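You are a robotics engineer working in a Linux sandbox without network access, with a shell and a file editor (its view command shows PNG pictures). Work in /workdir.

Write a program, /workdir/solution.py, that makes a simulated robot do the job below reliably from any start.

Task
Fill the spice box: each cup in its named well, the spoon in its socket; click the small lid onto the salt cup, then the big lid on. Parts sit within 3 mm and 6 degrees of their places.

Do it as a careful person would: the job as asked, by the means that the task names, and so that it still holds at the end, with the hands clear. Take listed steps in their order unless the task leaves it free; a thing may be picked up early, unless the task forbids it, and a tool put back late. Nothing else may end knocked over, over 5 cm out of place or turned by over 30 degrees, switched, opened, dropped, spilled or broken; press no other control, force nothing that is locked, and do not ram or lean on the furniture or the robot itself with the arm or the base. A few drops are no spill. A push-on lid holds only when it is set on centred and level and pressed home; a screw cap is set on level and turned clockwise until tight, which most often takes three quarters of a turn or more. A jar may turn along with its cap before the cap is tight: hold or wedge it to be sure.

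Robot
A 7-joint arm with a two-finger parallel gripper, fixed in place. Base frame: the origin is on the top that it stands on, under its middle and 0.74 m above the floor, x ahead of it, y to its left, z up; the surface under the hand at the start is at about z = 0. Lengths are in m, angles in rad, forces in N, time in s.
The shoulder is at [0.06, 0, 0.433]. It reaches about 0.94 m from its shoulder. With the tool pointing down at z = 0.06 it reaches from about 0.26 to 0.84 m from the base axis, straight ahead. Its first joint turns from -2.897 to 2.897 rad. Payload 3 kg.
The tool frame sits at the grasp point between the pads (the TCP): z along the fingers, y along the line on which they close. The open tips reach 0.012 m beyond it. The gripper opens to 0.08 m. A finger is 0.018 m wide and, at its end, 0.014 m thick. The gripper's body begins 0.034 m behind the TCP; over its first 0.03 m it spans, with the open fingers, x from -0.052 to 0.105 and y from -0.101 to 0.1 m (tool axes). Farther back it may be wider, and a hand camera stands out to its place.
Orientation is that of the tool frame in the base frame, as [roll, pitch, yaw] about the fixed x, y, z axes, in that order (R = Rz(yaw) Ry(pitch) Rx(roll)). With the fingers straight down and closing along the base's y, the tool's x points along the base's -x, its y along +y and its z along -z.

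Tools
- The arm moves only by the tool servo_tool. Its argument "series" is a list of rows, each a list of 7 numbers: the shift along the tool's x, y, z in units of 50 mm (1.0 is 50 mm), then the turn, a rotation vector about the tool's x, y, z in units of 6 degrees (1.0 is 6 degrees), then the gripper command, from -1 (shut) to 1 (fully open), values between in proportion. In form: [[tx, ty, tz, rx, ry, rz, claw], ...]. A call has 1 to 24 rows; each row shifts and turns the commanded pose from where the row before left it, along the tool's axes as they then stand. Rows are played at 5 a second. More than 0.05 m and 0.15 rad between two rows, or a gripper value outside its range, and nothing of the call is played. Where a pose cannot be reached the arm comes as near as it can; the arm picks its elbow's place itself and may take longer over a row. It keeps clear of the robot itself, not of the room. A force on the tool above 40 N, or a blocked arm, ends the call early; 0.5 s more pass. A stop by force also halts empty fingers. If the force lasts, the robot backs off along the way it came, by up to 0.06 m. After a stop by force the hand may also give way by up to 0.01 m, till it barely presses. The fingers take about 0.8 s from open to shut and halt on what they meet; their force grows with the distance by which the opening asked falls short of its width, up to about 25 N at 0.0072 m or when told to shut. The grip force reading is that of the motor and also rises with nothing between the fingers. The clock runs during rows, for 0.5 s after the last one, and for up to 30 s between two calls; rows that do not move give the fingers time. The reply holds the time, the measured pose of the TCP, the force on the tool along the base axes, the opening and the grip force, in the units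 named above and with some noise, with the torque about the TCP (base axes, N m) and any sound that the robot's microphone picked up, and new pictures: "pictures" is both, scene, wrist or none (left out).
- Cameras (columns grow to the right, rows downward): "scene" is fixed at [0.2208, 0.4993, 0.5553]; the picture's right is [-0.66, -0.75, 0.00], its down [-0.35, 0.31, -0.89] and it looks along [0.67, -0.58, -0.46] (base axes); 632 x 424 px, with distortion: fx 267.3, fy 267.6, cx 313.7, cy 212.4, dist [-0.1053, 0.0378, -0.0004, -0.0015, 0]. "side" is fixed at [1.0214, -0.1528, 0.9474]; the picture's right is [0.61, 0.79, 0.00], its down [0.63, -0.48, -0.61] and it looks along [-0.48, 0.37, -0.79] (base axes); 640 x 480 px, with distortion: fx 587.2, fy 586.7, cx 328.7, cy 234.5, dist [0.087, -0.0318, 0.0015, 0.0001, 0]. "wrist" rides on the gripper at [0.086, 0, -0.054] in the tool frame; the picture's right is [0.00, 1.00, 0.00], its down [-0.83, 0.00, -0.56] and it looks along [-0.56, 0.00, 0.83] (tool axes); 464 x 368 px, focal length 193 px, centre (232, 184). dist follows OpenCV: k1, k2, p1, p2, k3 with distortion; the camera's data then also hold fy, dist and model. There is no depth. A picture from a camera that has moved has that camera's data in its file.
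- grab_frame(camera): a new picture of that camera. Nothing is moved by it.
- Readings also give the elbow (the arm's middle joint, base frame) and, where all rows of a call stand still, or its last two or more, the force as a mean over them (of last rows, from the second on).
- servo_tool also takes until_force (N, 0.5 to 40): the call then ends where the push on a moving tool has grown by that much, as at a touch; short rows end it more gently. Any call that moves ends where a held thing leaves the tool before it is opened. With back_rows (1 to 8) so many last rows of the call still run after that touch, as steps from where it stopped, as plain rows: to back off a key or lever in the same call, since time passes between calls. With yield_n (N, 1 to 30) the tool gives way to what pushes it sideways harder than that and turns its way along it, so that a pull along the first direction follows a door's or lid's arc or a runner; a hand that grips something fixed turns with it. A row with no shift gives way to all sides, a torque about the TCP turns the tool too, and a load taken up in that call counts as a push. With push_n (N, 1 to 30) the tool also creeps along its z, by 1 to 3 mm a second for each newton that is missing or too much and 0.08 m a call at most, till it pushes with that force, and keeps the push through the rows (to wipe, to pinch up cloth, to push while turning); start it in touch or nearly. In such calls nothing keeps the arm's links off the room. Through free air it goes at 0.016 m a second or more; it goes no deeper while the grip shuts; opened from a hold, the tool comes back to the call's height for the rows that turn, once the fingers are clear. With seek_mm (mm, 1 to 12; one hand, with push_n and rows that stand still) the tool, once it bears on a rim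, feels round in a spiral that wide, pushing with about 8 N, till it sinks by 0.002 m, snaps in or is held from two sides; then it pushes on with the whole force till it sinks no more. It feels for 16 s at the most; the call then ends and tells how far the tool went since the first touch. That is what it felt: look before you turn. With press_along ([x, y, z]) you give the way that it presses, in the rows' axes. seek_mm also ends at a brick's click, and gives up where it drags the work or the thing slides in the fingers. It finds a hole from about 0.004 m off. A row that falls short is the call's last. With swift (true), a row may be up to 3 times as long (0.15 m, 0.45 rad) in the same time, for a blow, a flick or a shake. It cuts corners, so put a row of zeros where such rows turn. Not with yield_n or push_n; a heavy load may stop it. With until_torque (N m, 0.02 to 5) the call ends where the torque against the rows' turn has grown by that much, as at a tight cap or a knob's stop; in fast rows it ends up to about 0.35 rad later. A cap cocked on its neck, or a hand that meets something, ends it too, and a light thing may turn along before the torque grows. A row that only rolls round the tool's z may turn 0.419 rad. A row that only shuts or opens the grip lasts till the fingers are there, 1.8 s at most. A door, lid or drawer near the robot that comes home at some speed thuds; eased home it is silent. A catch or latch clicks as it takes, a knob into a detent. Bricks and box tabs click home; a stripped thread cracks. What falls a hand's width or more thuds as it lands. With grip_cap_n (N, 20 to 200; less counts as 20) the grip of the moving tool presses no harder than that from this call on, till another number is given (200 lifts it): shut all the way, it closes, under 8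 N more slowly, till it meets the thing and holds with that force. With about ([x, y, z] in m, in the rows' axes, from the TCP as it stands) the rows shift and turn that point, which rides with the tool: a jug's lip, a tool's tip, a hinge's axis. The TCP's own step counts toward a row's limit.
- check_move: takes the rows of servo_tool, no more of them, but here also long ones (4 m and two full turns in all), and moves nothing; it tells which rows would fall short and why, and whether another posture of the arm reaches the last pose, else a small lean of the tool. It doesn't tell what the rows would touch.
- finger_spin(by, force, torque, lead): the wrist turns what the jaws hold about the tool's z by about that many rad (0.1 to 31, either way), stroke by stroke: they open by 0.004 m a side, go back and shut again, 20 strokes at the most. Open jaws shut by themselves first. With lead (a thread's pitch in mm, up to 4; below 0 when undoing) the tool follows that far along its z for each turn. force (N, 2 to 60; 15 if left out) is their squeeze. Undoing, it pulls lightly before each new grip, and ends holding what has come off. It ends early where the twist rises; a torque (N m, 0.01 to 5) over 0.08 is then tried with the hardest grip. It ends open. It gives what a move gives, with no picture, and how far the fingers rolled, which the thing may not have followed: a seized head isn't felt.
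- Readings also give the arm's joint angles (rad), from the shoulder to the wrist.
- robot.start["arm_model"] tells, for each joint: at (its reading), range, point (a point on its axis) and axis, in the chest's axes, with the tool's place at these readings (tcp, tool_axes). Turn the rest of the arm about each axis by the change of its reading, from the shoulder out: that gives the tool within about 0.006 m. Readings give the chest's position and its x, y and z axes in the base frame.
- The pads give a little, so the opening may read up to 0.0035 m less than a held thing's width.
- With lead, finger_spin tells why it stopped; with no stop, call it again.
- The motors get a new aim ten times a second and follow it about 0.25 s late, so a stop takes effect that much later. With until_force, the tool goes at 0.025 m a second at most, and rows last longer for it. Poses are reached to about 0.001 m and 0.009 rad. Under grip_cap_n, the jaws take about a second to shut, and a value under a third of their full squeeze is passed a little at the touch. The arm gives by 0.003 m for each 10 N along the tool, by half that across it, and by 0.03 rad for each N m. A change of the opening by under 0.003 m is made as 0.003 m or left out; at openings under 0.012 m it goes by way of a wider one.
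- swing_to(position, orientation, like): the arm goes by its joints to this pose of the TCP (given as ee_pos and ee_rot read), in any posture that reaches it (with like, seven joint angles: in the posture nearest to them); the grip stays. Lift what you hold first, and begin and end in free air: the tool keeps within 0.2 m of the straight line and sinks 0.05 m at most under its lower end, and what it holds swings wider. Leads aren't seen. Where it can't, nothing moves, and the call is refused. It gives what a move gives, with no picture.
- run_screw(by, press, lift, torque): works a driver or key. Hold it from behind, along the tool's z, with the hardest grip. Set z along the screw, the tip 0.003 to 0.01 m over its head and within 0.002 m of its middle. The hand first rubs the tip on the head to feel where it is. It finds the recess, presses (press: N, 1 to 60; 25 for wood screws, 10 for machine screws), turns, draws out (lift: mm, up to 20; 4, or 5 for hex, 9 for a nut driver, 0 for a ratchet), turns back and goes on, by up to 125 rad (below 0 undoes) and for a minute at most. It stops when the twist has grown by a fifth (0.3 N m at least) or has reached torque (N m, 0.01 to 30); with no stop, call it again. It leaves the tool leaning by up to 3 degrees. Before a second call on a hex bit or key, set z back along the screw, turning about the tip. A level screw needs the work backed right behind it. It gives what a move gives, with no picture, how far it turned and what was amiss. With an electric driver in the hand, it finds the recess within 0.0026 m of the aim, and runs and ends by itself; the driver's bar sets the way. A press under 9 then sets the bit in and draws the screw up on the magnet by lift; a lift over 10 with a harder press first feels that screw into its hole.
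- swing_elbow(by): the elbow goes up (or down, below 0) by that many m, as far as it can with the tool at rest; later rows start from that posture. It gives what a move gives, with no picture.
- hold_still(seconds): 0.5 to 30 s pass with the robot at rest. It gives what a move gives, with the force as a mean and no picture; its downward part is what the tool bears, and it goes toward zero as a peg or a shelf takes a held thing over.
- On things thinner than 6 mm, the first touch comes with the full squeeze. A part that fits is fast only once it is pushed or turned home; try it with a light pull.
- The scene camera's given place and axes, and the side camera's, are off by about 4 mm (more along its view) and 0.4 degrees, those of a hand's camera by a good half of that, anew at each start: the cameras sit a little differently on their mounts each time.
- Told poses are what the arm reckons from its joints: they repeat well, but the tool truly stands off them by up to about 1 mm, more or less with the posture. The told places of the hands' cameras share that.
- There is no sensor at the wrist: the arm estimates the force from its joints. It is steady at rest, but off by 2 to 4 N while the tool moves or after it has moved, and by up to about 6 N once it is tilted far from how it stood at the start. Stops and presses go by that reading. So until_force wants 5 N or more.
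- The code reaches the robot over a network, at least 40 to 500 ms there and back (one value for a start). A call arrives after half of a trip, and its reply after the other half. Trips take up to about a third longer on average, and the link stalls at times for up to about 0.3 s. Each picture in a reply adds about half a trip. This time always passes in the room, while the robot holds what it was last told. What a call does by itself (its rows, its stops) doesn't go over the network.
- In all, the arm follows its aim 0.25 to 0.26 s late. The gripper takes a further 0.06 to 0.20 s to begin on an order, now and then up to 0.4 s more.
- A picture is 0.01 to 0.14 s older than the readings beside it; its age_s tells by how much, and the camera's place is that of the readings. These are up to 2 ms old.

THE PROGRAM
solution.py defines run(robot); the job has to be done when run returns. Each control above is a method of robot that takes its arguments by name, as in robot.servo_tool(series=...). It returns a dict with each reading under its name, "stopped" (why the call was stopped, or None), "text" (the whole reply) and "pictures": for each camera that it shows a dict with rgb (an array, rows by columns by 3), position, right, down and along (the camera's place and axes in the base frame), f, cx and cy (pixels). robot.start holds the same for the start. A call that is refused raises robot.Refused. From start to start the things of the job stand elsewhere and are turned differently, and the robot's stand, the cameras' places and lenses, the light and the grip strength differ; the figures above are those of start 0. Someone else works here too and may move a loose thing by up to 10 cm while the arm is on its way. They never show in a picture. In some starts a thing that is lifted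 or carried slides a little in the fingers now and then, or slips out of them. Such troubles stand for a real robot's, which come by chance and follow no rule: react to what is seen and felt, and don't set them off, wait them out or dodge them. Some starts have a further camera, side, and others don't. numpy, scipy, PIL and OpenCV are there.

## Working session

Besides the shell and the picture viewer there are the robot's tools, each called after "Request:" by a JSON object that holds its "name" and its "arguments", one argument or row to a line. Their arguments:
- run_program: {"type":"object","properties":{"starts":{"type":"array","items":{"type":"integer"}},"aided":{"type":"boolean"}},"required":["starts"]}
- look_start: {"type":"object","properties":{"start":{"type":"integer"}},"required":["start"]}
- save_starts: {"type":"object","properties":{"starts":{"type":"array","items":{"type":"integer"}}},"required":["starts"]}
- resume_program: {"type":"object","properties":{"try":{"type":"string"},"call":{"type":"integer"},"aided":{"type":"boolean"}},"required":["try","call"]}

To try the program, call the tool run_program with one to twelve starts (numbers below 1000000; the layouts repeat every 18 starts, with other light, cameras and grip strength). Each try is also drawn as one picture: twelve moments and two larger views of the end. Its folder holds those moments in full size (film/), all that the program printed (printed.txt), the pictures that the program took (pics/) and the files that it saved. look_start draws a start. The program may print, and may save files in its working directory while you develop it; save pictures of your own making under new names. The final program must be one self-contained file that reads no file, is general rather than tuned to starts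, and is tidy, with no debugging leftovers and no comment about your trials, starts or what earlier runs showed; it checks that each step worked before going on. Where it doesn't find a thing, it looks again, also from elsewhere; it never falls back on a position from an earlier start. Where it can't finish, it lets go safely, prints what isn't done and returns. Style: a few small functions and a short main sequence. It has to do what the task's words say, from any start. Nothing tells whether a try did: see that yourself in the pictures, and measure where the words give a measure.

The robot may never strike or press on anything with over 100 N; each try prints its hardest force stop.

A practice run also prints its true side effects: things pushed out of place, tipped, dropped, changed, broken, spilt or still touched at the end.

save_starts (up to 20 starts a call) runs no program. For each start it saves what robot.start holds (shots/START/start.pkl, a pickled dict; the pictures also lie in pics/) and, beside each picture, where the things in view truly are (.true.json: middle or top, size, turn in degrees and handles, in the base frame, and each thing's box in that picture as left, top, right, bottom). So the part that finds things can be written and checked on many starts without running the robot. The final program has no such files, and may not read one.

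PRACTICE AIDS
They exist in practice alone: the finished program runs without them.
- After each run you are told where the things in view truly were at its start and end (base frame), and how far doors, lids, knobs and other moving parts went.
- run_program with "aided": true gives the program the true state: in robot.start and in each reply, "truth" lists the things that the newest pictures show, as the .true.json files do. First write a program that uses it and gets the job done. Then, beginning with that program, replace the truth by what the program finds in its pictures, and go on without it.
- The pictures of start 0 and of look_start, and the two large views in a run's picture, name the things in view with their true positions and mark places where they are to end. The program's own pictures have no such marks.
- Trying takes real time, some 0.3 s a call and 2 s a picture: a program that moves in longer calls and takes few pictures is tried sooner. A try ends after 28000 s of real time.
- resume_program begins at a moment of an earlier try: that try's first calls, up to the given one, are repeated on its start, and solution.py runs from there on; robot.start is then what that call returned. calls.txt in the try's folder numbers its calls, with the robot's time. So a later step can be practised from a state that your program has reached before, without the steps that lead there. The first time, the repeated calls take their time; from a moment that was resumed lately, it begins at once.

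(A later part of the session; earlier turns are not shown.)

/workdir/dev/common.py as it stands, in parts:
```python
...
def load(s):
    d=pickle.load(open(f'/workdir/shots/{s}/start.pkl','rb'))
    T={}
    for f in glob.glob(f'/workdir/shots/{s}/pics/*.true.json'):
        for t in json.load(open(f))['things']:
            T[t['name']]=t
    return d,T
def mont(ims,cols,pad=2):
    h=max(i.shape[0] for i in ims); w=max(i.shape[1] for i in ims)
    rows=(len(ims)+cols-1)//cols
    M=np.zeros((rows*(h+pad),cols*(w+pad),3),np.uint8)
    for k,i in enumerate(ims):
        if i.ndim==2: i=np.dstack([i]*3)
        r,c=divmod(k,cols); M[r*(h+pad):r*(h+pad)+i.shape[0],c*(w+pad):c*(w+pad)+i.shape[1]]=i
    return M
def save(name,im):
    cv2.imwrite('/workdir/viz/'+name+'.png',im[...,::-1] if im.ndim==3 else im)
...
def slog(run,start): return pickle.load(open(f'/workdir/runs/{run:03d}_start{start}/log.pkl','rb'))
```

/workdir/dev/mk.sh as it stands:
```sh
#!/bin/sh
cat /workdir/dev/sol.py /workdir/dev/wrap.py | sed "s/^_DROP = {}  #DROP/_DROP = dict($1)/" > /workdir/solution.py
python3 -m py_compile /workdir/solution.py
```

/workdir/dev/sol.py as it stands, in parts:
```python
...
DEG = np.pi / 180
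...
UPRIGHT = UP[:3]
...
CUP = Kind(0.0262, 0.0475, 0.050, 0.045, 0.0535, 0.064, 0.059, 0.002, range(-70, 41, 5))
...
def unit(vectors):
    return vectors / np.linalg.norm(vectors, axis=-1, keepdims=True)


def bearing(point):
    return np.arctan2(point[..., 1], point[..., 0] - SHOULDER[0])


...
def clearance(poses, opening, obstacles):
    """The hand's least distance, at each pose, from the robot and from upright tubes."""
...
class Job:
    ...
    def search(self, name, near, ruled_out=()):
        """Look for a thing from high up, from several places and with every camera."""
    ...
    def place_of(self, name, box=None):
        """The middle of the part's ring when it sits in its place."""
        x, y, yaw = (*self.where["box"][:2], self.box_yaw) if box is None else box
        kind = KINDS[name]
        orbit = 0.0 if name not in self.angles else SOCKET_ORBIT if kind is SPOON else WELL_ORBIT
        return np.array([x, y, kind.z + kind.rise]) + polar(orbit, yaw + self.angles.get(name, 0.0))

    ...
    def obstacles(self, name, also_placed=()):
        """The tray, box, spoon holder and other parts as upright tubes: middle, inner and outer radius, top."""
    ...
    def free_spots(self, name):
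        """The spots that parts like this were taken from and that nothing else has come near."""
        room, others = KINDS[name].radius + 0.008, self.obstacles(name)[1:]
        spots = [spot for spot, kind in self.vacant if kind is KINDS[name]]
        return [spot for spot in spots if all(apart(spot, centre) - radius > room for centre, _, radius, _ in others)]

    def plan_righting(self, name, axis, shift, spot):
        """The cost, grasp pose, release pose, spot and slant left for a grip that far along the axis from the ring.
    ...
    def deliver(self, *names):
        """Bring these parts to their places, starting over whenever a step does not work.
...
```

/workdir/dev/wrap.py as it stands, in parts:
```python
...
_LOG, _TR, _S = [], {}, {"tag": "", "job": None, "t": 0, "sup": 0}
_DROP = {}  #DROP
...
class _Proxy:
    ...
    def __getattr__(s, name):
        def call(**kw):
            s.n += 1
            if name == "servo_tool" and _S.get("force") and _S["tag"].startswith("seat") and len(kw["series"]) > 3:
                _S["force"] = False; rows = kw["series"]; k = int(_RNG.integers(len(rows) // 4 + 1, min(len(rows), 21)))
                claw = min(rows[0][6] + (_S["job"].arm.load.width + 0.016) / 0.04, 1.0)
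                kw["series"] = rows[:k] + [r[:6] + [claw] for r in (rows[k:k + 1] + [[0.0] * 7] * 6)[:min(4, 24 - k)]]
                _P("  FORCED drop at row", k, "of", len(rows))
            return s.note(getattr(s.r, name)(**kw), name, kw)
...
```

Request:
{"name": "run_program", "arguments": {
  "starts": [5004,5005,5006,5007,5008,5009,5010,5011,5012]
}}

```text
start 5004: the program ran to its end; ended at 444 s after 211 calls; force stops 0; side effects: none; picture: runs/041_start5004/film.png
truly, at the start (base frame, m): spice box middle [0.553, 0.28, 0.027], turned 46.0 degrees; salt cup middle [0.37, -0.073, 0.026], turned 45.0 degrees; turmeric cup middle [0.422, 0.115, 0.026], turned 45.0 degrees; mustard cup middle [0.31, -0.133, 0.026], turned 45.0 degrees; lentils cup middle [0.362, 0.055, 0.026], turned 45.0 degrees; fennel cup middle [0.242, -0.065, 0.026], turned 45.0 degrees; chilli cup middle [0.302, -0.005, 0.026], turned 45.0 degrees; cumin cup middle [0.43, -0.013, 0.026], turned 45.0 degrees; spice spoon middle [0.491, 0.117, 0.032], turned 45.0 degrees; small lid middle [0.491, 0.046, 0.015], turned 45.0 degrees; big lid middle [0.813, 0.408, 0.024], turned 33.0 degrees; blue tray middle [0.375, 0.0, 0.014], turned 45.0 degrees
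truly, at the end (base frame, m): spice box middle [0.552, 0.279, 0.027], turned 46.0 degrees; salt cup middle [0.552, 0.279, 0.028], turned 90.0 degrees; turmeric cup middle [0.599, 0.328, 0.028], turned 63.0 degrees; mustard cup middle [0.535, 0.344, 0.028], turned 110.0 degrees; lentils cup middle [0.488, 0.296, 0.028], turned 70.0 degrees; fennel cup middle [0.505, 0.23, 0.028], turned 110.0 degrees; chilli cup middle [0.57, 0.214, 0.028], turned 110.0 degrees; cumin cup middle [0.617, 0.263, 0.028], turned 70.0 degrees; spice spoon middle [0.491, 0.339, 0.034], turned 46.0 degrees; small lid middle [0.552, 0.279, 0.053], turned 70.0 degrees; big lid middle [0.552, 0.279, 0.068], turned -126.0 degrees; blue tray middle [0.375, -0.001, 0.014], turned 45.0 degrees

start 5005: the program ran to its end; ended at 446 s after 229 calls; force stops 0; side effects: none; picture: runs/041_start5005/film.png
truly, at the start (base frame, m): spice box middle [0.28, 0.496, 0.027], turned 80.0 degrees; salt cup middle [0.363, 0.11, 0.026], turned 90.0 degrees; turmeric cup middle [0.267, 0.28, 0.026], turned 90.0 degrees; mustard cup middle [0.363, 0.025, 0.026], turned 90.0 degrees; lentils cup middle [0.267, 0.195, 0.026], turned 90.0 degrees; fennel cup middle [0.267, 0.025, 0.026], turned 90.0 degrees; chilli cup middle [0.267, 0.11, 0.026], turned 90.0 degrees; cumin cup middle [0.363, 0.195, 0.026], turned 90.0 degrees; spice spoon middle [0.315, 0.33, 0.032], turned 90.0 degrees; small lid middle [0.365, 0.28, 0.015], turned 90.0 degrees; big lid middle [0.276, 0.784, 0.024], turned 92.0 degrees
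truly, at the end (base frame, m): spice box middle [0.279, 0.495, 0.027], turned 81.0 degrees; salt cup middle [0.278, 0.495, 0.028], turned 135.0 degrees; turmeric cup middle [0.29, 0.562, 0.028], turned 105.0 degrees; mustard cup middle [0.227, 0.538, 0.028], turned 155.0 degrees; lentils cup middle [0.216, 0.471, 0.028], turned 96.0 degrees; fennel cup middle [0.268, 0.428, 0.028], turned 160.0 degrees; chilli cup middle [0.331, 0.452, 0.028], turned 155.0 degrees; cumin cup middle [0.341, 0.519, 0.028], turned 122.0 degrees; spice spoon middle [0.195, 0.509, 0.034], turned 79.0 degrees; small lid middle [0.278, 0.495, 0.053], turned 115.0 degrees; big lid middle [0.279, 0.495, 0.068], turned -67.0 degrees; blue tray middle [0.315, 0.165, 0.014], turned 90.0 degrees

start 5006: the program ran to its end; ended at 6317 s after 1789 calls; force stops 1, the hardest at 40 N; side effects: none; picture: runs/041_start5006/film.png
truly, at the start (base frame, m): spice box middle [0.531, 0.302, 0.027], turned 56.0 degrees; salt cup middle [0.334, -0.037, 0.026], turned 45.0 degrees; turmeric cup middle [0.387, 0.151, 0.026], turned 45.0 degrees; mustard cup middle [0.274, -0.098, 0.026], turned 45.0 degrees; lentils cup middle [0.327, 0.091, 0.026], turned 45.0 degrees; fennel cup middle [0.206, -0.03, 0.026], turned 45.0 degrees; chilli cup middle [0.267, 0.03, 0.026], turned 45.0 degrees; cumin cup middle [0.395, 0.023, 0.026], turned 45.0 degrees; spice spoon middle [0.456, 0.152, 0.032], turned 45.0 degrees; small lid middle [0.456, 0.081, 0.015], turned 45.0 degrees; big lid middle [0.744, 0.467, 0.024], turned 52.0 degrees
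truly, at the end (base frame, m): spice box middle [0.53, 0.302, 0.027], turned 56.0 degrees; salt cup middle [0.53, 0.301, 0.028], turned 85.0 degrees; turmeric cup middle [0.568, 0.357, 0.028], turned 55.0 degrees; mustard cup middle [0.501, 0.363, 0.028], turned 55.0 degrees; lentils cup middle [0.463, 0.306, 0.028], turned 65.0 degrees; fennel cup middle [0.492, 0.246, 0.036], turned -42.0 degrees; chilli cup middle [0.559, 0.241, 0.028], turned 140.0 degrees; cumin cup middle [0.596, 0.297, 0.028], turned 75.0 degrees; spice spoon middle [0.456, 0.152, 0.032], turned 45.0 degrees; small lid middle [0.456, 0.081, 0.015], turned 45.0 degrees; big lid middle [0.744, 0.467, 0.024], turned 52.0 degrees; blue tray middle [0.339, 0.035, 0.014], turned 45.0 degrees
Stopped: the fennel is out of the hand's reach. Not in place: fennel, spoon, small lid, big lid.

start 5007: the program ran to its end; ended at 383 s after 206 calls; force stops 0; side effects: none; picture: runs/041_start5007/film.png
truly, at the start (base frame, m): spice box middle [0.35, 0.04, 0.027], turned 140.0 degrees; salt cup middle [0.705, -0.188, 0.026], turned 131.0 degrees; turmeric cup middle [0.521, -0.124, 0.026], turned 131.0 degrees; mustard cup middle [0.761, -0.252, 0.026], turned 131.0 degrees; lentils cup middle [0.577, -0.188, 0.026], turned 131.0 degrees; fennel cup middle [0.689, -0.316, 0.026], turned 131.0 degrees; chilli cup middle [0.633, -0.252, 0.026], turned 131.0 degrees; cumin cup middle [0.649, -0.125, 0.026], turned 131.0 degrees; spice spoon middle [0.524, -0.055, 0.032], turned 131.0 degrees; small lid middle [0.594, -0.059, 0.015], turned 131.0 degrees; big lid middle [0.165, 0.271, 0.024], turned 123.0 degrees; blue tray middle [0.632, -0.179, 0.014], turned 131.0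 degrees
truly, at the end (base frame, m): spice box middle [0.35, 0.04, 0.027], turned 140.0 degrees; salt cup middle [0.35, 0.04, 0.028], turned 155.0 degrees; turmeric cup middle [0.299, 0.084, 0.028], turned 166.0 degrees; mustard cup middle [0.286, 0.017, 0.028], turned 82.0 degrees; lentils cup middle [0.338, -0.026, 0.028], turned 146.0 degrees; fennel cup middle [0.401, -0.004, 0.028], turned 155.0 degrees; chilli cup middle [0.412, 0.063, 0.028], turned 167.0 degrees; cumin cup middle [0.362, 0.106, 0.028], turned 161.0 degrees; spice spoon middle [0.294, -0.025, 0.034], turned 140.0 degrees; small lid middle [0.35, 0.04, 0.053], turned 146.0 degrees; big lid middle [0.35, 0.04, 0.068], turned -16.0 degrees; blue tray middle [0.633, -0.179, 0.014], turned 131.0 degrees

start 5008: the program ran to its end; ended at 463 s after 222 calls; force stops 0; side effects: none; picture: runs/041_start5008/film.png
truly, at the start (base frame, m): spice box middle [0.244, 0.29, 0.027], turned 87.0 degrees; salt cup middle [0.359, -0.106, 0.026], turned 87.0 degrees; turmeric cup middle [0.273, 0.069, 0.026], turned 87.0 degrees; mustard cup middle [0.354, -0.191, 0.026], turned 87.0 degrees; lentils cup middle [0.268, -0.015, 0.026], turned 87.0 degrees; fennel cup middle [0.258, -0.185, 0.026], turned 87.0 degrees; chilli cup middle [0.263, -0.1, 0.026], turned 87.0 degrees; cumin cup middle [0.364, -0.021, 0.026], turned 87.0 degrees; spice spoon middle [0.324, 0.117, 0.032], turned 87.0 degrees; small lid middle [0.371, 0.064, 0.015], turned 87.0 degrees; big lid middle [0.301, 0.581, 0.024], turned 64.0 degrees; blue tray middle [0.314, -0.048, 0.014], turned 87.0 degrees
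truly, at the end (base frame, m): spice box middle [0.245, 0.289, 0.027], turned 88.0 degrees; salt cup middle [0.244, 0.289, 0.028], turned 162.0 degrees; turmeric cup middle [0.248, 0.356, 0.028], turned 142.0 degrees; mustard cup middle [0.188, 0.324, 0.028], turned -173.0 degrees; lentils cup middle [0.185, 0.257, 0.028], turned 147.0 degrees; fennel cup middle [0.241, 0.222, 0.028], turned -178.0 degrees; chilli cup middle [0.301, 0.253, 0.028], turned -103.0 degrees; cumin cup middle [0.303, 0.32, 0.028], turned 146.0 degrees; spice spoon middle [0.159, 0.292, 0.034], turned 90.0 degrees; small lid middle [0.244, 0.289, 0.053], turned 131.0 degrees; big lid middle [0.245, 0.289, 0.068], turned 54.0 degrees; blue tray middle [0.315, -0.049, 0.014], turned 86.0 degrees

start 5009: the program ran to its end; ended at 354 s after 185 calls; force stops 0; side effects: none; picture: runs/041_start5009/film.png
truly, at the start (base frame, m): spice box middle [0.254, 0.505, 0.027], turned 95.0 degrees; salt cup middle [0.363, 0.11, 0.026], turned 90.0 degrees; turmeric cup middle [0.267, 0.28, 0.026], turned 90.0 degrees; mustard cup middle [0.363, 0.025, 0.026], turned 90.0 degrees; lentils cup middle [0.267, 0.195, 0.026], turned 90.0 degrees; fennel cup middle [0.267, 0.025, 0.026], turned 90.0 degrees; chilli cup middle [0.267, 0.11, 0.026], turned 90.0 degrees; cumin cup middle [0.363, 0.195, 0.026], turned 90.0 degrees; spice spoon middle [0.315, 0.33, 0.032], turned 90.0 degrees; small lid middle [0.365, 0.28, 0.015], turned 90.0 degrees; big lid middle [0.285, 0.781, 0.024], turned 93.0 degrees
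truly, at the end (base frame, m): spice box middle [0.255, 0.505, 0.027], turned 95.0 degrees; salt cup middle [0.256, 0.505, 0.028], turned 138.0 degrees; turmeric cup middle [0.25, 0.572, 0.028], turned 105.0 degrees; mustard cup middle [0.195, 0.534, 0.028], turned 160.0 degrees; lentils cup middle [0.2, 0.467, 0.028], turned 105.0 degrees; fennel cup middle [0.261, 0.438, 0.028], turned 174.0 degrees; chilli cup middle [0.316, 0.477, 0.028], turned 170.0 degrees; cumin cup middle [0.309, 0.543, 0.028], turned 126.0 degrees; spice spoon middle [0.169, 0.499, 0.034], turned 96.0 degrees; small lid middle [0.256, 0.505, 0.053], turned 114.0 degrees; big lid middle [0.255, 0.505, 0.068], turned 103.0 degrees; blue tray middle [0.316, 0.165, 0.014], turned 90.0 degrees

start 5010: the program ran to its end; ended at 412 s after 208 calls; force stops 0; side effects: none; picture: runs/041_start5010/film.png
truly, at the start (base frame, m): spice box middle [0.548, 0.282, 0.027], turned 50.0 degrees; salt cup middle [0.334, -0.037, 0.026], turned 45.0 degrees; turmeric cup middle [0.387, 0.151, 0.026], turned 45.0 degrees; mustard cup middle [0.274, -0.098, 0.026], turned 45.0 degrees; lentils cup middle [0.327, 0.091, 0.026], turned 45.0 degrees; fennel cup middle [0.206, -0.03, 0.026], turned 45.0 degrees; chilli cup middle [0.267, 0.03, 0.026], turned 45.0 degrees; cumin cup middle [0.395, 0.023, 0.026], turned 45.0 degrees; spice spoon middle [0.456, 0.152, 0.032], turned 45.0 degrees; small lid middle [0.456, 0.081, 0.015], turned 45.0 degrees; big lid middle [0.782, 0.448, 0.024], turned 36.0 degrees; blue tray middle [0.339, 0.035, 0.014], turned 45.0 degrees
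truly, at the end (base frame, m): spice box middle [0.548, 0.283, 0.027], turned 50.0 degrees; salt cup middle [0.549, 0.283, 0.028], turned 85.0 degrees; turmeric cup middle [0.591, 0.334, 0.028], turned 55.0 degrees; mustard cup middle [0.525, 0.345, 0.028], turned 55.0 degrees; lentils cup middle [0.482, 0.294, 0.028], turned 60.0 degrees; fennel cup middle [0.506, 0.231, 0.028], turned -75.0 degrees; chilli cup middle [0.571, 0.219, 0.028], turned 135.0 degrees; cumin cup middle [0.613, 0.271, 0.028], turned 70.0 degrees; spice spoon middle [0.482, 0.338, 0.034], turned 50.0 degrees; small lid middle [0.549, 0.283, 0.053], turned 65.0 degrees; big lid middle [0.548, 0.283, 0.068], turned 36.0 degrees; blue tray middle [0.34, 0.035, 0.014], turned 45.0 degrees

start 5011: the program ran to its end; ended at 335 s after 170 calls; force stops 0; side effects: none; picture: runs/041_start5011/film.png
truly, at the start (base frame, m): spice box middle [0.505, -0.258, 0.027], turned -1.0 degrees; salt cup middle [0.093, -0.358, 0.026], turned -2.0 degrees; turmeric cup middle [0.267, -0.269, 0.026], turned -2.0 degrees; mustard cup middle [0.008, -0.355, 0.026], turned -2.0 degrees; lentils cup middle [0.182, -0.266, 0.026], turned -2.0 degrees; fennel cup middle [0.012, -0.259, 0.026], turned -2.0 degrees; chilli cup middle [0.097, -0.262, 0.026], turned -2.0 degrees; cumin cup middle [0.178, -0.362, 0.026], turned -2.0 degrees; spice spoon middle [0.315, -0.319, 0.032], turned -2.0 degrees; small lid middle [0.263, -0.367, 0.015], turned -2.0 degrees; big lid middle [0.77, -0.272, 0.024], turned -9.0 degrees; blue tray middle [0.15, -0.312, 0.014], turned -2.0 degrees
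truly, at the end (base frame, m): spice box middle [0.505, -0.258, 0.027], turned -1.0 degrees; salt cup middle [0.505, -0.259, 0.028], turned 59.0 degrees; turmeric cup middle [0.572, -0.26, 0.028], turned 23.0 degrees; mustard cup middle [0.54, -0.202, 0.028], turned 73.0 degrees; lentils cup middle [0.472, -0.199, 0.028], turned 33.0 degrees; fennel cup middle [0.438, -0.257, 0.028], turned 63.0 degrees; chilli cup middle [0.469, -0.315, 0.028], turned 42.0 degrees; cumin cup middle [0.537, -0.316, 0.028], turned 42.0 degrees; spice spoon middle [0.507, -0.172, 0.034], turned 1.0 degrees; small lid middle [0.505, -0.259, 0.053], turned 28.0 degrees; big lid middle [0.505, -0.258, 0.068], turned -19.0 degrees; blue tray middle [0.15, -0.312, 0.014], turned -2.0 degrees

start 5012: the program ran to its end; ended at 321 s after 172 calls; force stops 0; side effects: none; picture: runs/041_start5012/film.png
truly, at the start (base frame, m): spice box middle [0.563, 0.141, 0.027], turned 41.0 degrees; salt cup middle [0.334, -0.179, 0.026], turned 45.0 degrees; turmeric cup middle [0.387, 0.009, 0.026], turned 45.0 degrees; mustard cup middle [0.274, -0.239, 0.026], turned 45.0 degrees; lentils cup middle [0.327, -0.051, 0.026], turned 45.0 degrees; fennel cup middle [0.207, -0.171, 0.026], turned 45.0 degrees; chilli cup middle [0.267, -0.111, 0.026], turned 45.0 degrees; cumin cup middle [0.395, -0.119, 0.026], turned 45.0 degrees; spice spoon middle [0.456, 0.011, 0.032], turned 45.0 degrees; small lid middle [0.456, -0.06, 0.015], turned 45.0 degrees; big lid middle [0.73, 0.324, 0.024], turned 47.0 degrees; blue tray middle [0.339, -0.106, 0.014], turned 45.0 degrees
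truly, at the end (base frame, m): spice box middle [0.563, 0.141, 0.027], turned 41.0 degrees; salt cup middle [0.563, 0.141, 0.028], turned 95.0 degrees; turmeric cup middle [0.613, 0.185, 0.028], turned 60.0 degrees; mustard cup middle [0.55, 0.207, 0.028], turned 115.0 degrees; lentils cup middle [0.499, 0.163, 0.028], turned 75.0 degrees; fennel cup middle [0.512, 0.096, 0.028], turned 95.0 degrees; chilli cup middle [0.577, 0.075, 0.028], turned 116.0 degrees; cumin cup middle [0.626, 0.12, 0.028], turned 75.0 degrees; spice spoon middle [0.506, 0.205, 0.034], turned 41.0 degrees; small lid middle [0.563, 0.141, 0.053], turned 70.0 degrees; big lid middle [0.563, 0.141, 0.068], turned 37.0 degrees; blue tray middle [0.339, -0.106, 0.014], turned 45.0 degrees
```

View /workdir/runs/041_start5006/film.png

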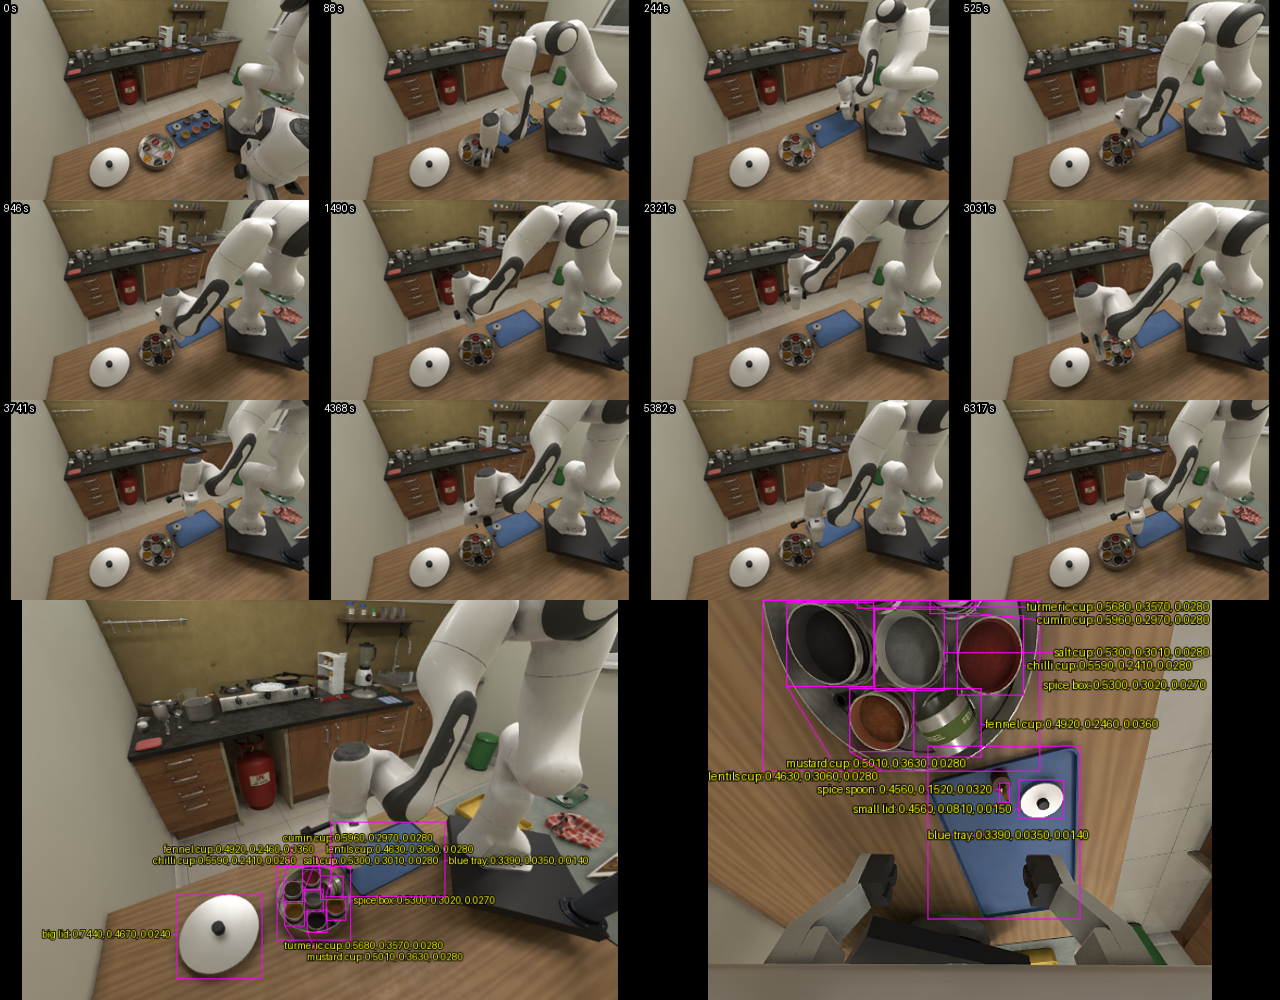

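```bash
cd /workdir/runs/041_start5006; head -3 calls.txt | cut -c1-250; wc -l calls.txt; ls pics | wc -l; sed -n 120,200p calls.txt | cut -c1-150 | head -30
```

```text
1 0.1 s grab_frame
2 0.2 s grab_frame
3 4.7 s servo_tool
1789 calls.txt
1460
120 218.6 s servo_tool
121 219.4 s servo_tool
122 230.1 s servo_tool
123 230.8 s servo_tool
124 237.9 s servo_tool
125 240.3 s servo_tool
126 241.8 s servo_tool
127 243.6 s servo_tool
128 249.7 s servo_tool
129 252.3 s servo_tool
130 253.3 s servo_tool
131 254.7 s servo_tool
132 257.3 s servo_tool
133 261.3 s swing_to
134 263.3 s servo_tool
135 264.1 s servo_tool
136 266.0 s servo_tool
137 268.5 s servo_tool
138 270.2 s servo_tool
139 272.0 s servo_tool
140 274.3 s servo_tool
141 275.3 s servo_tool
142 276.7 s servo_tool
143 278.4 s servo_tool
144 279.2 s servo_tool
145 283.8 s servo_tool
146 284.6 s servo_tool
147 288.2 s servo_tool
148 289.0 s servo_tool
149 292.8 s servo_tool
```

```bash
cd /workdir/dev; python - <<'EOF'
s=open('wrap.py').read()
if 'tmax' not in s:
    s=s.replace('''            s.n += 1
''','''            s.n += 1
            if _S["t"] > _DROP.get("tmax", 1800): raise RuntimeError("time")
''')
    open('wrap.py','w').write(s)
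EOF
./mk.sh "tmax=900"
```

```text
(no output)
```

Request:
{"name": "run_program", "arguments": {
  "starts": [5006],
  "aided": true
}}

```text
start 5006: the program ran to its end; ended at 442 s after 221 calls; force stops 0; side effects: none; picture: runs/042_start5006/film.png
truly, at the start (base frame, m): spice box middle [0.531, 0.302, 0.027], turned 56.0 degrees; salt cup middle [0.334, -0.037, 0.026], turned 45.0 degrees; turmeric cup middle [0.387, 0.151, 0.026], turned 45.0 degrees; mustard cup middle [0.274, -0.098, 0.026], turned 45.0 degrees; lentils cup middle [0.327, 0.091, 0.026], turned 45.0 degrees; fennel cup middle [0.206, -0.03, 0.026], turned 45.0 degrees; chilli cup middle [0.267, 0.03, 0.026], turned 45.0 degrees; cumin cup middle [0.395, 0.023, 0.026], turned 45.0 degrees; spice spoon middle [0.456, 0.152, 0.032], turned 45.0 degrees; small lid middle [0.456, 0.081, 0.015], turned 45.0 degrees; big lid middle [0.744, 0.467, 0.024], turned 52.0 degrees
truly, at the end (base frame, m): spice box middle [0.53, 0.302, 0.027], turned 56.0 degrees; salt cup middle [0.529, 0.302, 0.028], turned 88.0 degrees; turmeric cup middle [0.567, 0.357, 0.028], turned 55.0 degrees; mustard cup middle [0.5, 0.363, 0.028], turned 50.0 degrees; lentils cup middle [0.463, 0.307, 0.028], turned 65.0 degrees; fennel cup middle [0.492, 0.246, 0.028], turned -76.0 degrees; chilli cup middle [0.559, 0.24, 0.028], turned 140.0 degrees; cumin cup middle [0.596, 0.297, 0.028], turned 75.0 degrees; spice spoon middle [0.459, 0.35, 0.034], turned 56.0 degrees; small lid middle [0.529, 0.302, 0.053], turned 64.0 degrees; big lid middle [0.53, 0.302, 0.068], turned -97.0 degrees; blue tray middle [0.34, 0.035, 0.014], turned 45.0 degrees
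```

```bash
cd /workdir/runs/041_start5006; grep -A14 "PART fennel" ../042_start5006/dbg.txt | cut -c1-170 | head -24; python - <<'EOF'
import json,glob
fs=sorted(glob.glob('pics/*wrist.json'))
d=json.load(open(fs[30])); print(d.keys())
for f in fs[24:44]:
    d=json.load(open(f)); print(f,{k:d[k] for k in d if k in('time_s','t','position')})
EOF
```

```text
 212.8 PART fennel [ 0.207  -0.03    0.0474] err [ 1. -0.] sup 1.00
 212.8   ASIDE [ 0.207  -0.03    0.0474] h+177 t+30 r0.150 -> [0.386  0.1501 0.0475] h+15 t+30 r0.359
 225.2   pick ok [ 0.207  -0.03    0.0474] h+177 t+30 r0.150 off [0.5 0.  1.2] q [-1.2  0.5  0.6  2.9 -1.   0.6 -2.4]
 236.1   SETDOWN [0.386  0.1501 0.0475] h+15 t+30 r0.359
 242.8   resync [0.4685 0.1877 0.25  ] h-0 t-0 r0.450 [ 0.4  0.   0.1  2.6 -0.   0.5  0. ]
 242.8   STRAIGHT [ 0.4  0.   0.1  2.6 -0.   0.5  0. ]
 245.6 PART fennel [0.3869 0.1511 0.0473] err [-1.1 -0.9] sup 1.00
 253.5   pick ok [0.3869 0.1511 0.0448] h+21 t+0 r0.360 off [-0.3  0.   2.1] q [ 0.4  0.4 -0.   2.8 -0.1 -0.  -0.3]
 256.5   box ok [0.5291 0.3008] 56.04 err [-0.9 -1.2] sup 0.77
 260.6     poke ok [ 0.2 -0.1 -0.1]
 263.3   seat ok [0.4928 0.2466 0.047 ] h+26 t+0 r0.498
 265.8   box ok [0.529  0.3016] 55.92 err [-1.  -0.4] sup 0.85
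 265.8   in_place ok sup 1.00 [0.493, 0.246, 0.028] 0
 272.7 PART spoon [0.4571 0.1508 0.028 ] err [ 1.1 -1.2] yaw 49
 280.1   pick ok [0.4571 0.1508 0.05  ] h+28 t+0 r0.425 off [ -0.2   0.  -22. ] q [ 0.3  0.5  0.   2.6 -0.1  0.1 -0.4]
 283.6   box ok [0.53   0.3021] 56.09 err [-0.   0.1] sup 0.78
 286.6     poke ok [-0.2 -0.3 -0.4]
 288.6   seat ok [0.4581 0.3496 0.067 ] h+15 t+0 r0.530
 290.8   box ok [0.5296 0.3022] 56.07 err [-0.4  0.2] sup 0.84
 290.8   in_place ok sup 0.84 [0.459, 0.35, 0.034] 0
 294.7 PART small lid [0.4568 0.0792 0.014 ] err [-0.2 -0.8] sup 0.98
dict_keys(['position', 'right', 'down', 'along', 'f', 'cx', 'cy', 'age_s'])
pics/1011_wrist.json {'position': [0.4089, 0.3461, 0.2186]}
pics/1013_wrist.json {'position': [0.4019, 0.2648, 0.2182]}
pics/1015_wrist.json {'position': [0.4911, 0.2564, 0.219]}
pics/1017_wrist.json {'position': [0.4983, 0.3386, 0.2181]}
pics/1021_wrist.json {'position': [0.3881, 0.2031, 0.2854]}
pics/1023_wrist.json {'position': [0.3411, 0.0965, 0.285]}
pics/1025_wrist.json {'position': [0.4569, 0.0463, 0.2852]}
pics/1027_wrist.json {'position': [0.5031, 0.1525, 0.2852]}
pics/1030_wrist.json {'position': [0.4531, 0.28, 0.2167]}
pics/1032_wrist.json {'position': [0.4325, 0.2003, 0.2166]}
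pics/1034_wrist.json {'position': [0.5203, 0.1777, 0.2169]}
pics/1036_wrist.json {'position': [0.5409, 0.2584, 0.2165]}
pics/1039_wrist.json {'position': [0.5553, 0.2063, 0.2868]}
pics/1041_wrist.json {'position': [0.5001, 0.1049, 0.2874]}
pics/1043_wrist.json {'position': [0.6117, 0.044, 0.2867]}
pics/1045_wrist.json {'position': [0.6663, 0.1456, 0.2866]}
pics/1048_wrist.json {'position': [0.4503, 0.2837, 0.2162]}
pics/1050_wrist.json {'position': [0.431, 0.2036, 0.2163]}
pics/1052_wrist.json {'position': [0.5193, 0.1825, 0.216]}
pics/1054_wrist.json {'position': [0.5377, 0.263, 0.2155]}
```

```bash
cd /workdir/dev; python - <<'EOF'
from common import *
d='/workdir/runs/041_start5006/'
T={int(l.split()[0]):l.split()[1] for l in open(d+'calls.txt')}
ns=sorted(int(f.split('/')[-1].split('_')[0]) for f in glob.glob(d+'pics/*wrist.png'))
ns=[n for n in ns if 120<=n<=260]; print([(n,T[n]) for n in ns])
ims=[]
for n in ns[:12]:
    im=cv2.imread(d+'pics/%03d_wrist.png'%n)[:330,50:414,::-1].copy(); cv2.putText(im,'%d %s'%(n,T[n]),(4,16),0,0.55,(255,255,0),2); ims.append(im)
save('a',mont(ims,4))
EOF
```

```text
[(125, '240.3'), (131, '254.7'), (134, '263.3'), (142, '276.7'), (149, '292.8'), (152, '298.0'), (166, '359.9'), (176, '381.8'), (178, '402.0'), (181, '407.2'), (183, '411.8'), (185, '416.2'), (189, '443.2'), (191, '446.1'), (193, '451.7'), (196, '456.8'), (204, '491.2'), (206, '495.8'), (208, '500.2'), (211, '525.3'), (213, '528.0'), (217, '536.6'), (219, '541.0'), (221, '545.6'), (223, '550.0'), (231, '581.4'), (233, '585.8'), (235, '605.5'), (237, '607.0'), (240, '615.2'), (243, '620.4'), (246, '640.6'), (248, '645.0'), (250, '649.8'), (258, '682.9'), (260, '687.3')]
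```

View /workdir/viz/a.png

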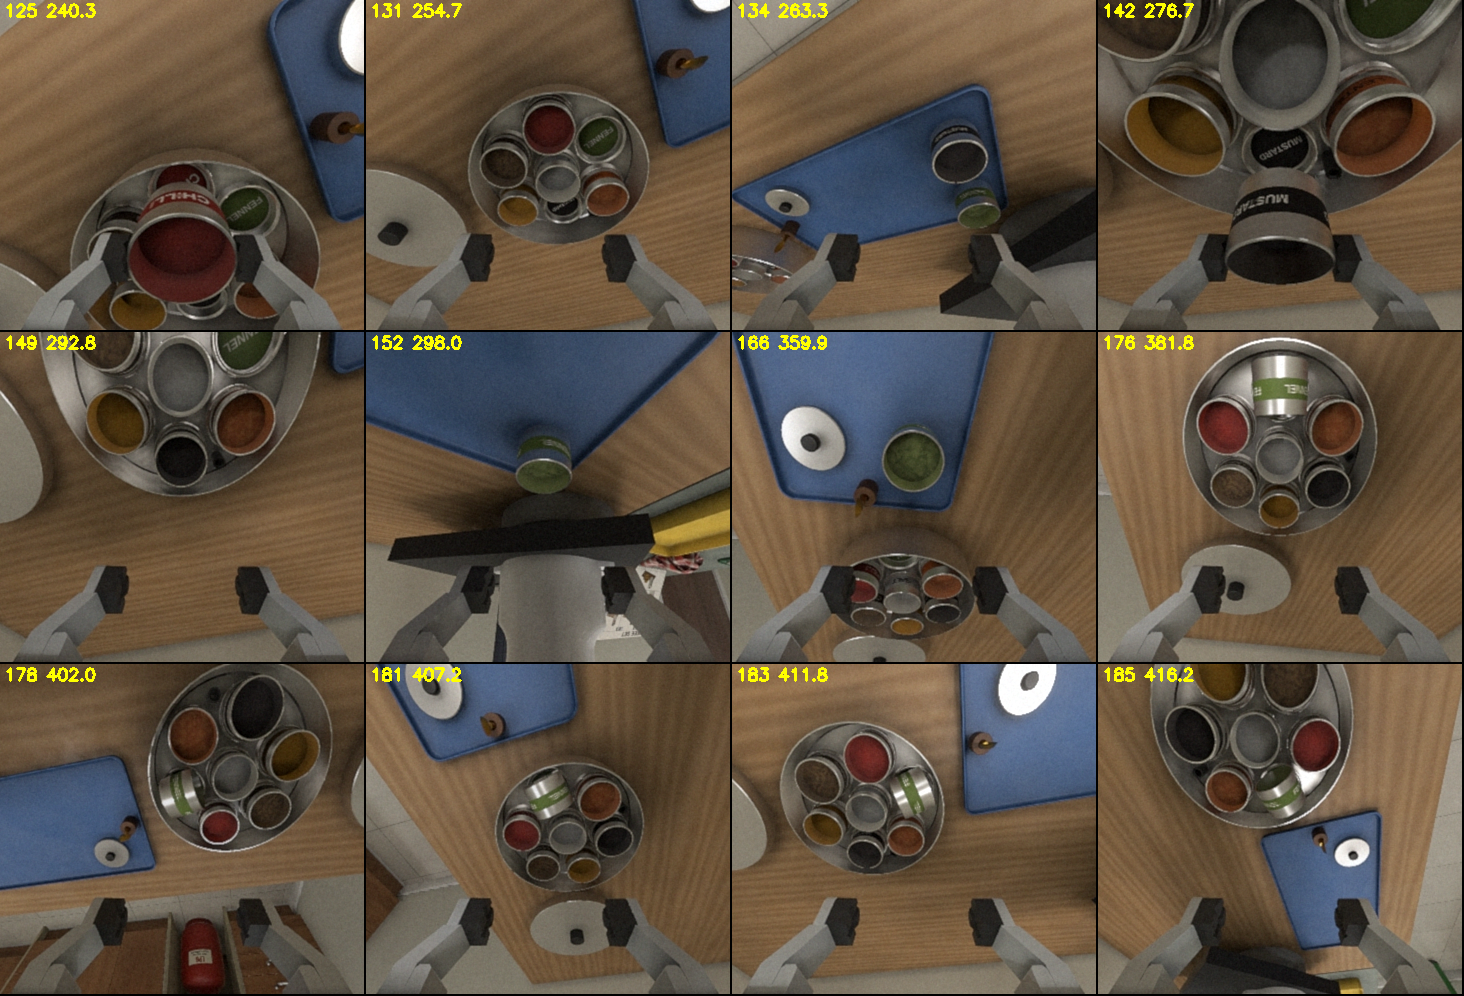

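```bash
cd /workdir/dev; sed -n 166,177p ../runs/041_start5006/calls.txt | xargs; grep -n "fennel" ../runs/042_start5006/dbg.txt | head -3 | cut -c1-120; python - <<'EOF'
from common import *
L=slog(42,5006)
print([(e['n'],len(e['placed'])) for e in L if 'where' in e and e['tag'].startswith('measure_part fennel')])
EOF
cat > body5006.txt <<'EOF'
job.bench = job.where["box"]
job.vacant = [(job.where[n], CUP) for n in job.placed]
job.lost["fennel"] = job.place_of("fennel")
arm.claw = 0.5
try: job.deliver("fennel")
except Stuck: pass
EOF
```

```text
166 359.9 s servo_tool 167 362.1 s servo_tool 168 362.8 s servo_tool 169 367.6 s servo_tool 170 368.4 s servo_tool 171 372.0 s servo_tool 172 372.8 s servo_tool 173 376.6 s servo_tool 174 377.4 s servo_tool 175 381.0 s servo_tool 176 381.8 s servo_tool 177 398.0 s servo_tool
3:  36.0   SEARCH fennel [ 0.2081 -0.0351  0.0475]
4:  36.0 SURVEY {'turmeric': 56, 'mustard': 116, 'lentils': 176, 'fennel': 236, 'chilli': 296, 'cumin': 356, 'spoon': 14
48: 212.8 PART fennel [ 0.207  -0.03    0.0474] err [ 1. -0.] sup 1.00
[(109, 6), (121, 6)]
```

```bash
cd /workdir/dev; sed -n 140,177p ../runs/041_start5006/calls.txt | awk '{printf "%s:%s%s ", $1,$2,($4=="servo_tool"?"":"/"$4)}'; echo; python res.py 42 5006 109 body5006.txt "tmax=900"
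```

```text
140:274.3 141:275.3 142:276.7 143:278.4 144:279.2 145:283.8 146:284.6 147:288.2 148:289.0 149:292.8 150:293.6 151:297.2 152:298.0 153:314.4 154:318.4 155:319.2 156:322.8 157:323.6 158:327.4 159:328.2 160:331.8 161:332.6 162:355.6 163:356.4 164:358.3 165:359.1 166:359.9 167:362.1 168:362.8 169:367.6 170:368.4 171:372.0 172:372.8 173:376.6 174:377.4 175:381.0 176:381.8 177:398.0 
```

Request:
{"name": "resume_program", "arguments": {
  "try": "041_start5006",
  "call": 176,
  "aided": true
}}

```text
start 5006: the program ran to its end; ended at 904 s after 153 calls; force stops 0; side effects: none; picture: runs/043_start5006/film.png
truly, at the start (base frame, m): spice box middle [0.531, 0.302, 0.027], turned 56.0 degrees; salt cup middle [0.334, -0.037, 0.026], turned 45.0 degrees; turmeric cup middle [0.387, 0.151, 0.026], turned 45.0 degrees; mustard cup middle [0.274, -0.098, 0.026], turned 45.0 degrees; lentils cup middle [0.327, 0.091, 0.026], turned 45.0 degrees; fennel cup middle [0.206, -0.03, 0.026], turned 45.0 degrees; chilli cup middle [0.267, 0.03, 0.026], turned 45.0 degrees; cumin cup middle [0.395, 0.023, 0.026], turned 45.0 degrees; spice spoon middle [0.456, 0.152, 0.032], turned 45.0 degrees; small lid middle [0.456, 0.081, 0.015], turned 45.0 degrees; big lid middle [0.744, 0.467, 0.024], turned 52.0 degrees
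truly, at the end (base frame, m): spice box middle [0.53, 0.302, 0.027], turned 56.0 degrees; salt cup middle [0.53, 0.301, 0.028], turned 85.0 degrees; turmeric cup middle [0.568, 0.357, 0.028], turned 55.0 degrees; mustard cup middle [0.5, 0.363, 0.028], turned 55.0 degrees; lentils cup middle [0.463, 0.306, 0.028], turned 65.0 degrees; fennel cup middle [0.492, 0.246, 0.036], turned -42.0 degrees; chilli cup middle [0.559, 0.241, 0.028], turned 140.0 degrees; cumin cup middle [0.596, 0.297, 0.028], turned 75.0 degrees; spice spoon middle [0.456, 0.152, 0.032], turned 45.0 degrees; small lid middle [0.456, 0.081, 0.015], turned 45.0 degrees; big lid middle [0.744, 0.467, 0.024], turned 52.0 degrees; blue tray middle [0.339, 0.035, 0.014], turned 45.0 degrees
le "solution.py", line 505, in move
    self.reply = self.robot.servo_tool(series=rows[first : first + 24], **options)
                 ~~~~~~~~~~~~~~~~~~~~~^^^^^^^^^^^^^^^^^^^^^^^^^^^^^^^^^^^^^^^^^^^^
  File "solution.py", line 1129, in call
    if _S["t"] > _DROP.get("tmax", 1800): raise RuntimeError("time")
                                          ^^^^^^^^^^^^^^^^^^^^^^^^^^
RuntimeError: time
```

```bash
cd /workdir/dev; cut -c1-170 ../runs/043_start5006/dbg.txt | head -40
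```

```text
 384.0   box ok [0.5296 0.3011] 56.16 err [-0.4 -0.9] sup 0.83
 384.0   fullbox
 407.7   stray 0.33 fennel [0.5033 0.2639 0.0385] err [ 0. -0. -1.] lean 81 true 81
 443.4   stray 0.34 fennel [0.5033 0.2635 0.0378] err [-0. -1. -1.] lean 82 true 81
 443.4   STRAY fennel [0.5033 0.2635 0.0378] err [-0. -1. -1.] lean 82 true 81
 443.4   ASIDE [0.4843 0.2333 0.0376] h+36 t+5 r0.484 -> [0.386  0.1501 0.033 ] h+15 t+0 r0.359
 468.5   pick FAILED [0.4843 0.2333 0.0376] h+36 t+5 r0.484 off None q [ 0.6  0.6 -0.   2.4  0.5  0.1 -1.1]
 468.5   RESCUED fennel False
 471.5   box ok [0.5298 0.3015] 56.05 err [-0.2 -0.5] sup 0.83
 471.5   fullbox
 490.5   stray 0.37 fennel [0.5029 0.2634 0.0376] err [-0. -1. -1.] lean 82 true 81
 523.8   stray 0.35 fennel [0.5029 0.2635 0.038 ] err [-0. -1. -1.] lean 81 true 81
 523.8   STRAY fennel [0.5029 0.2635 0.038 ] err [-0. -1. -1.] lean 81 true 81
 523.8   ASIDE [0.4844 0.2331 0.0374] h+36 t+5 r0.484 -> [0.386  0.1501 0.033 ] h+15 t+0 r0.359
 547.9   pick FAILED [0.4844 0.2331 0.0374] h+36 t+5 r0.484 off None q [ 0.7  0.6 -0.1  2.4  0.7  0.2 -1.2]
 547.9   RESCUED fennel False
 550.9   box ok [0.5296 0.3013] 56.05 err [-0.4 -0.7] sup 0.81
 550.9   fullbox
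 569.8   stray 0.36 fennel [0.5025 0.2634 0.0376] err [-1. -1. -1.] lean 82 true 81
 603.7   stray 0.35 fennel [0.5028 0.2635 0.0379] err [-0. -1. -1.] lean 82 true 81
 603.7   STRAY fennel [0.5028 0.2635 0.0379] err [-0. -1. -1.] lean 82 true 81
 603.7   ASIDE [0.4839 0.2333 0.0379] h+36 t+5 r0.484 -> [0.386  0.1501 0.033 ] h+15 t+0 r0.359
 628.9   pick FAILED [0.4839 0.2333 0.0379] h+36 t+5 r0.484 off None q [ 0.8  0.6 -0.2  2.3  0.8  0.2 -1.3]
 628.9   RESCUED fennel False
 631.8   box ok [0.5295 0.3014] 55.97 err [-0.5 -0.6] sup 0.79
 631.8   fullbox
 641.0   resync [0.5044 0.264  0.2305] h+1 t+0 r0.517 [ 1.3  0.3 -0.7  2.3  0.4  0.6 -0.3]
 651.5   stray 0.35 fennel [0.5031 0.2635 0.0381] err [-0. -1. -1.] lean 81 true 81
 685.2   stray 0.34 fennel [0.503  0.2637 0.0385] err [-0. -0. -1.] lean 81 true 81
 685.2   STRAY fennel [0.503  0.2637 0.0385] err [-0. -0. -1.] lean 81 true 81
 685.2   ASIDE [0.4845 0.2334 0.0379] h+36 t+5 r0.484 -> [0.386  0.1501 0.033 ] h+15 t+0 r0.359
 710.0   pick FAILED [0.4845 0.2334 0.0379] h+36 t+5 r0.484 off None q [ 0.9  0.6 -0.3  2.3  0.9  0.2 -1.4]
 710.0   RESCUED fennel False
 712.9   box ok [0.5296 0.3013] 56.09 err [-0.4 -0.7] sup 0.83
 712.9   fullbox
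 732.0   stray 0.37 fennel [0.5032 0.2635 0.0383] err [-0. -0. -1.] lean 81 true 81
 765.6   stray 0.36 fennel [0.5032 0.2635 0.0388] err [-0. -1. -0.] lean 82 true 81
 765.6   STRAY fennel [0.5032 0.2635 0.0388] err [-0. -1. -0.] lean 82 true 81
 765.6   ASIDE [0.4843 0.2333 0.0385] h+36 t+5 r0.484 -> [0.386  0.1501 0.033 ] h+15 t+0 r0.359
 790.8   pick FAILED [0.4843 0.2333 0.0385] h+36 t+5 r0.484 off None q [ 0.9  0.6 -0.3  2.3  1.   0.3 -1.4]
```

```bash
cd /workdir/dev; python - <<'EOF'
from common import *
L=slog(43,5006)
for e in L:
    if 'pick' in e['tag'] and e['t']<550:
        print(e['n'],e['t'],e['opts'],np.round(e['ee_pos'],4),np.round(e['ft_force'],1),e['finger_gap'],e['grip_force'],(e['stopped'] or '')[:100])
EOF
cat > t47.py <<'EOF'
from common import *
from sol import *
import time
L=slog(43,5006); e=[e for e in L if 'where' in e][-1]
class R: start=L[0]
j=Job(R); j.where=dict(e['where']); j.box_yaw=e['yaw']; j.angles=e['angles']; j.placed=e['placed']
j.vacant=[(j.where[n],CUP) for n in j.placed]
ring=np.array([0.5033,0.2635,0.0378]); j.where['fennel']=ring
mid=np.array([0.492,0.246,0.036]); ax=unit(np.append((ring-mid)[:2],0))*np.sin(81*DEG)+np.cos(81*DEG)*UPRIGHT
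spot=j.free_spots('fennel')[1]
for sh in np.arange(-0.002,-0.04,-0.003):
    t=time.time(); c,g,r,s,sl=j.plan_righting('fennel',ax,sh,spot)
    print('%.3f %.1f'%(sh,c),g[:3],np.degrees([g[3]-bearing(g),g[4],r[4]]).round(),round(sl),'room %.1f'%(1000*clearance(g[None],0.064,j.obstacles('fennel'))[0]),'%.2fs'%(time.time()-t))
EOF
python t47.py
```

```text
21 464.2 {} [0.4843 0.2348 0.1053] [-1.   0.9 -0.4] 0.0641 0.0 
22 465.0 {} [0.4849 0.2345 0.0876] [-0.9 -0.1  0.2] 0.0641 0.1 
23 466.8 {'until_force': 6} [0.4849 0.2346 0.0668] [-0.7  0.7  2. ] 0.0641 0.0 stopped in row 6: the force on the tool changed by as much as was asked; the commanded pose now lies
24 467.6 {} [0.4849 0.2347 0.0669] [-0.5  0.5  1.7] 0.064 0.1 
25 468.5 {} [0.4845 0.2349 0.0899] [-1.7  1.5 -0.6] 0.0641 0.0 
45 543.8 {} [0.4845 0.2342 0.1053] [0.2 0.  0.8] 0.0641 0.0 
46 544.5 {} [0.4851 0.2351 0.0887] [-0.3  0.3 -0.2] 0.0641 0.2 
47 546.4 {'until_force': 6} [0.4854 0.2344 0.0667] [-0.6  0.   1.2] 0.064 0.0 stopped in row 6: the force on the tool changed by as much as was asked; the commanded pose now lies
48 547.1 {} [0.4853 0.2345 0.0667] [ 0.2 -0.1  1. ] 0.0639 0.0 
49 547.9 {} [0.4841 0.2352 0.09  ] [ 0.7 -1.1 -0.7] 0.0641 0.0 
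-0.002 inf [0.5022 0.2618 0.0425] [-31. -70. -70.] 74 room -18.2 0.39s
-0.005 inf [0.5006 0.2594 0.042 ] [-30. -70. -70.] 74 room -18.0 0.31s
-0.008 inf [0.499  0.2569 0.0415] [-30. -70. -70.] 74 room -17.5 0.31s
-0.011 inf [0.4974 0.2544 0.0411] [-30. -70. -70.] 74 room -18.0 0.30s
-0.014 inf [0.4958 0.2519 0.0406] [-30. -70. -70.] 74 room -18.5 0.28s
-0.017 inf [0.4942 0.2494 0.0401] [-30. -70. -70.] 74 room -18.9 0.28s
-0.020 inf [0.4926 0.2469 0.0397] [-30. -70. -70.] 74 room -19.0 0.28s
-0.023 32.7 [0.491  0.2444 0.0392] [25.  0.  0.] 81 room 0.9 0.30s
-0.026 31.7 [0.4894 0.2419 0.0387] [26.  0.  0.] 81 room 3.6 0.27s
-0.029 31.0 [0.4878 0.2394 0.0383] [26.  0.  0.] 81 room 5.4 0.28s
-0.032 19.1 [0.4862 0.2369 0.0378] [191.   0. -45.] 36 room 0.7 0.29s
-0.035 34.9 [0.4845 0.2345 0.0373] [36.  5.  0.] 86 room 0.9 0.28s
-0.038 inf [0.4829 0.232  0.0369] [-29. -70. -70.] 74 room -22.2 0.27s
```

```bash
cd /workdir/dev; cat > t48.py <<'EOF'
from common import *
import re
rows=[]
for d in sorted(glob.glob('/workdir/runs/0*_start*/dbg.txt')):
    r=int(d.split('/')[-2][:3])
    if r<20 or r==43: continue
    forced=False; fresh=False; box=None
    for l in open(d):
        if 'FORCED' in l: forced=True
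        if ' box ok' in l: box=np.array(re.search(r'\[(.*?)\]',l).group(1).split(),float)
        if 'left the tool' in l or ('resync' in l and forced): fresh=True
        if 'STRAY' in l and 'lid' not in l and box is not None and (fresh or forced):
            p=np.array(re.search(r'\[(.*?)\]',l).group(1).split(),float); t=l.split('true')[-1].strip()
            rows.append((forced,np.linalg.norm(p[:2]-box)<0.11,int(t) if t.isdigit() else -1,p[2],d.split('/')[-2])); forced=fresh=False
for f in (False,True):
    R=[x for x in rows if x[0]==f]; print('forced' if f else 'natural',len(R),'runs',len(glob.glob('/workdir/runs/0[2-9]*/dbg.txt')))
    print('  out',sorted(x[2] for x in R if not x[1])); print('  in ',sorted((x[2],round(float(x[3]),3)) for x in R if x[1]))
EOF
python t48.py
```

```text
natural 40 runs 140
  out [0, 0, 0, 0, 0, 0, 0, 0, 0, 0, 0, 0, 0, 0, 0, 0, 0, 0, 0, 0, 0, 0, 0, 0, 0, 0, 0, 0, 0, 0, 0, 25, 70]
  in  [(0, 0.048), (0, 0.049), (0, 0.049), (0, 0.049), (0, 0.06), (0, 0.061), (0, 0.061)]
forced 26 runs 140
  out [0, 0, 0, 0, 0, 0, 11, 23, 25, 61, 90, 92]
  in  [(0, 0.046), (0, 0.049), (0, 0.049), (0, 0.049), (0, 0.049), (0, 0.049), (0, 0.049), (0, 0.06), (0, 0.093), (0, 0.097), (19, 0.055), (73, 0.043), (90, 0.044), (92, 0.045)]
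```

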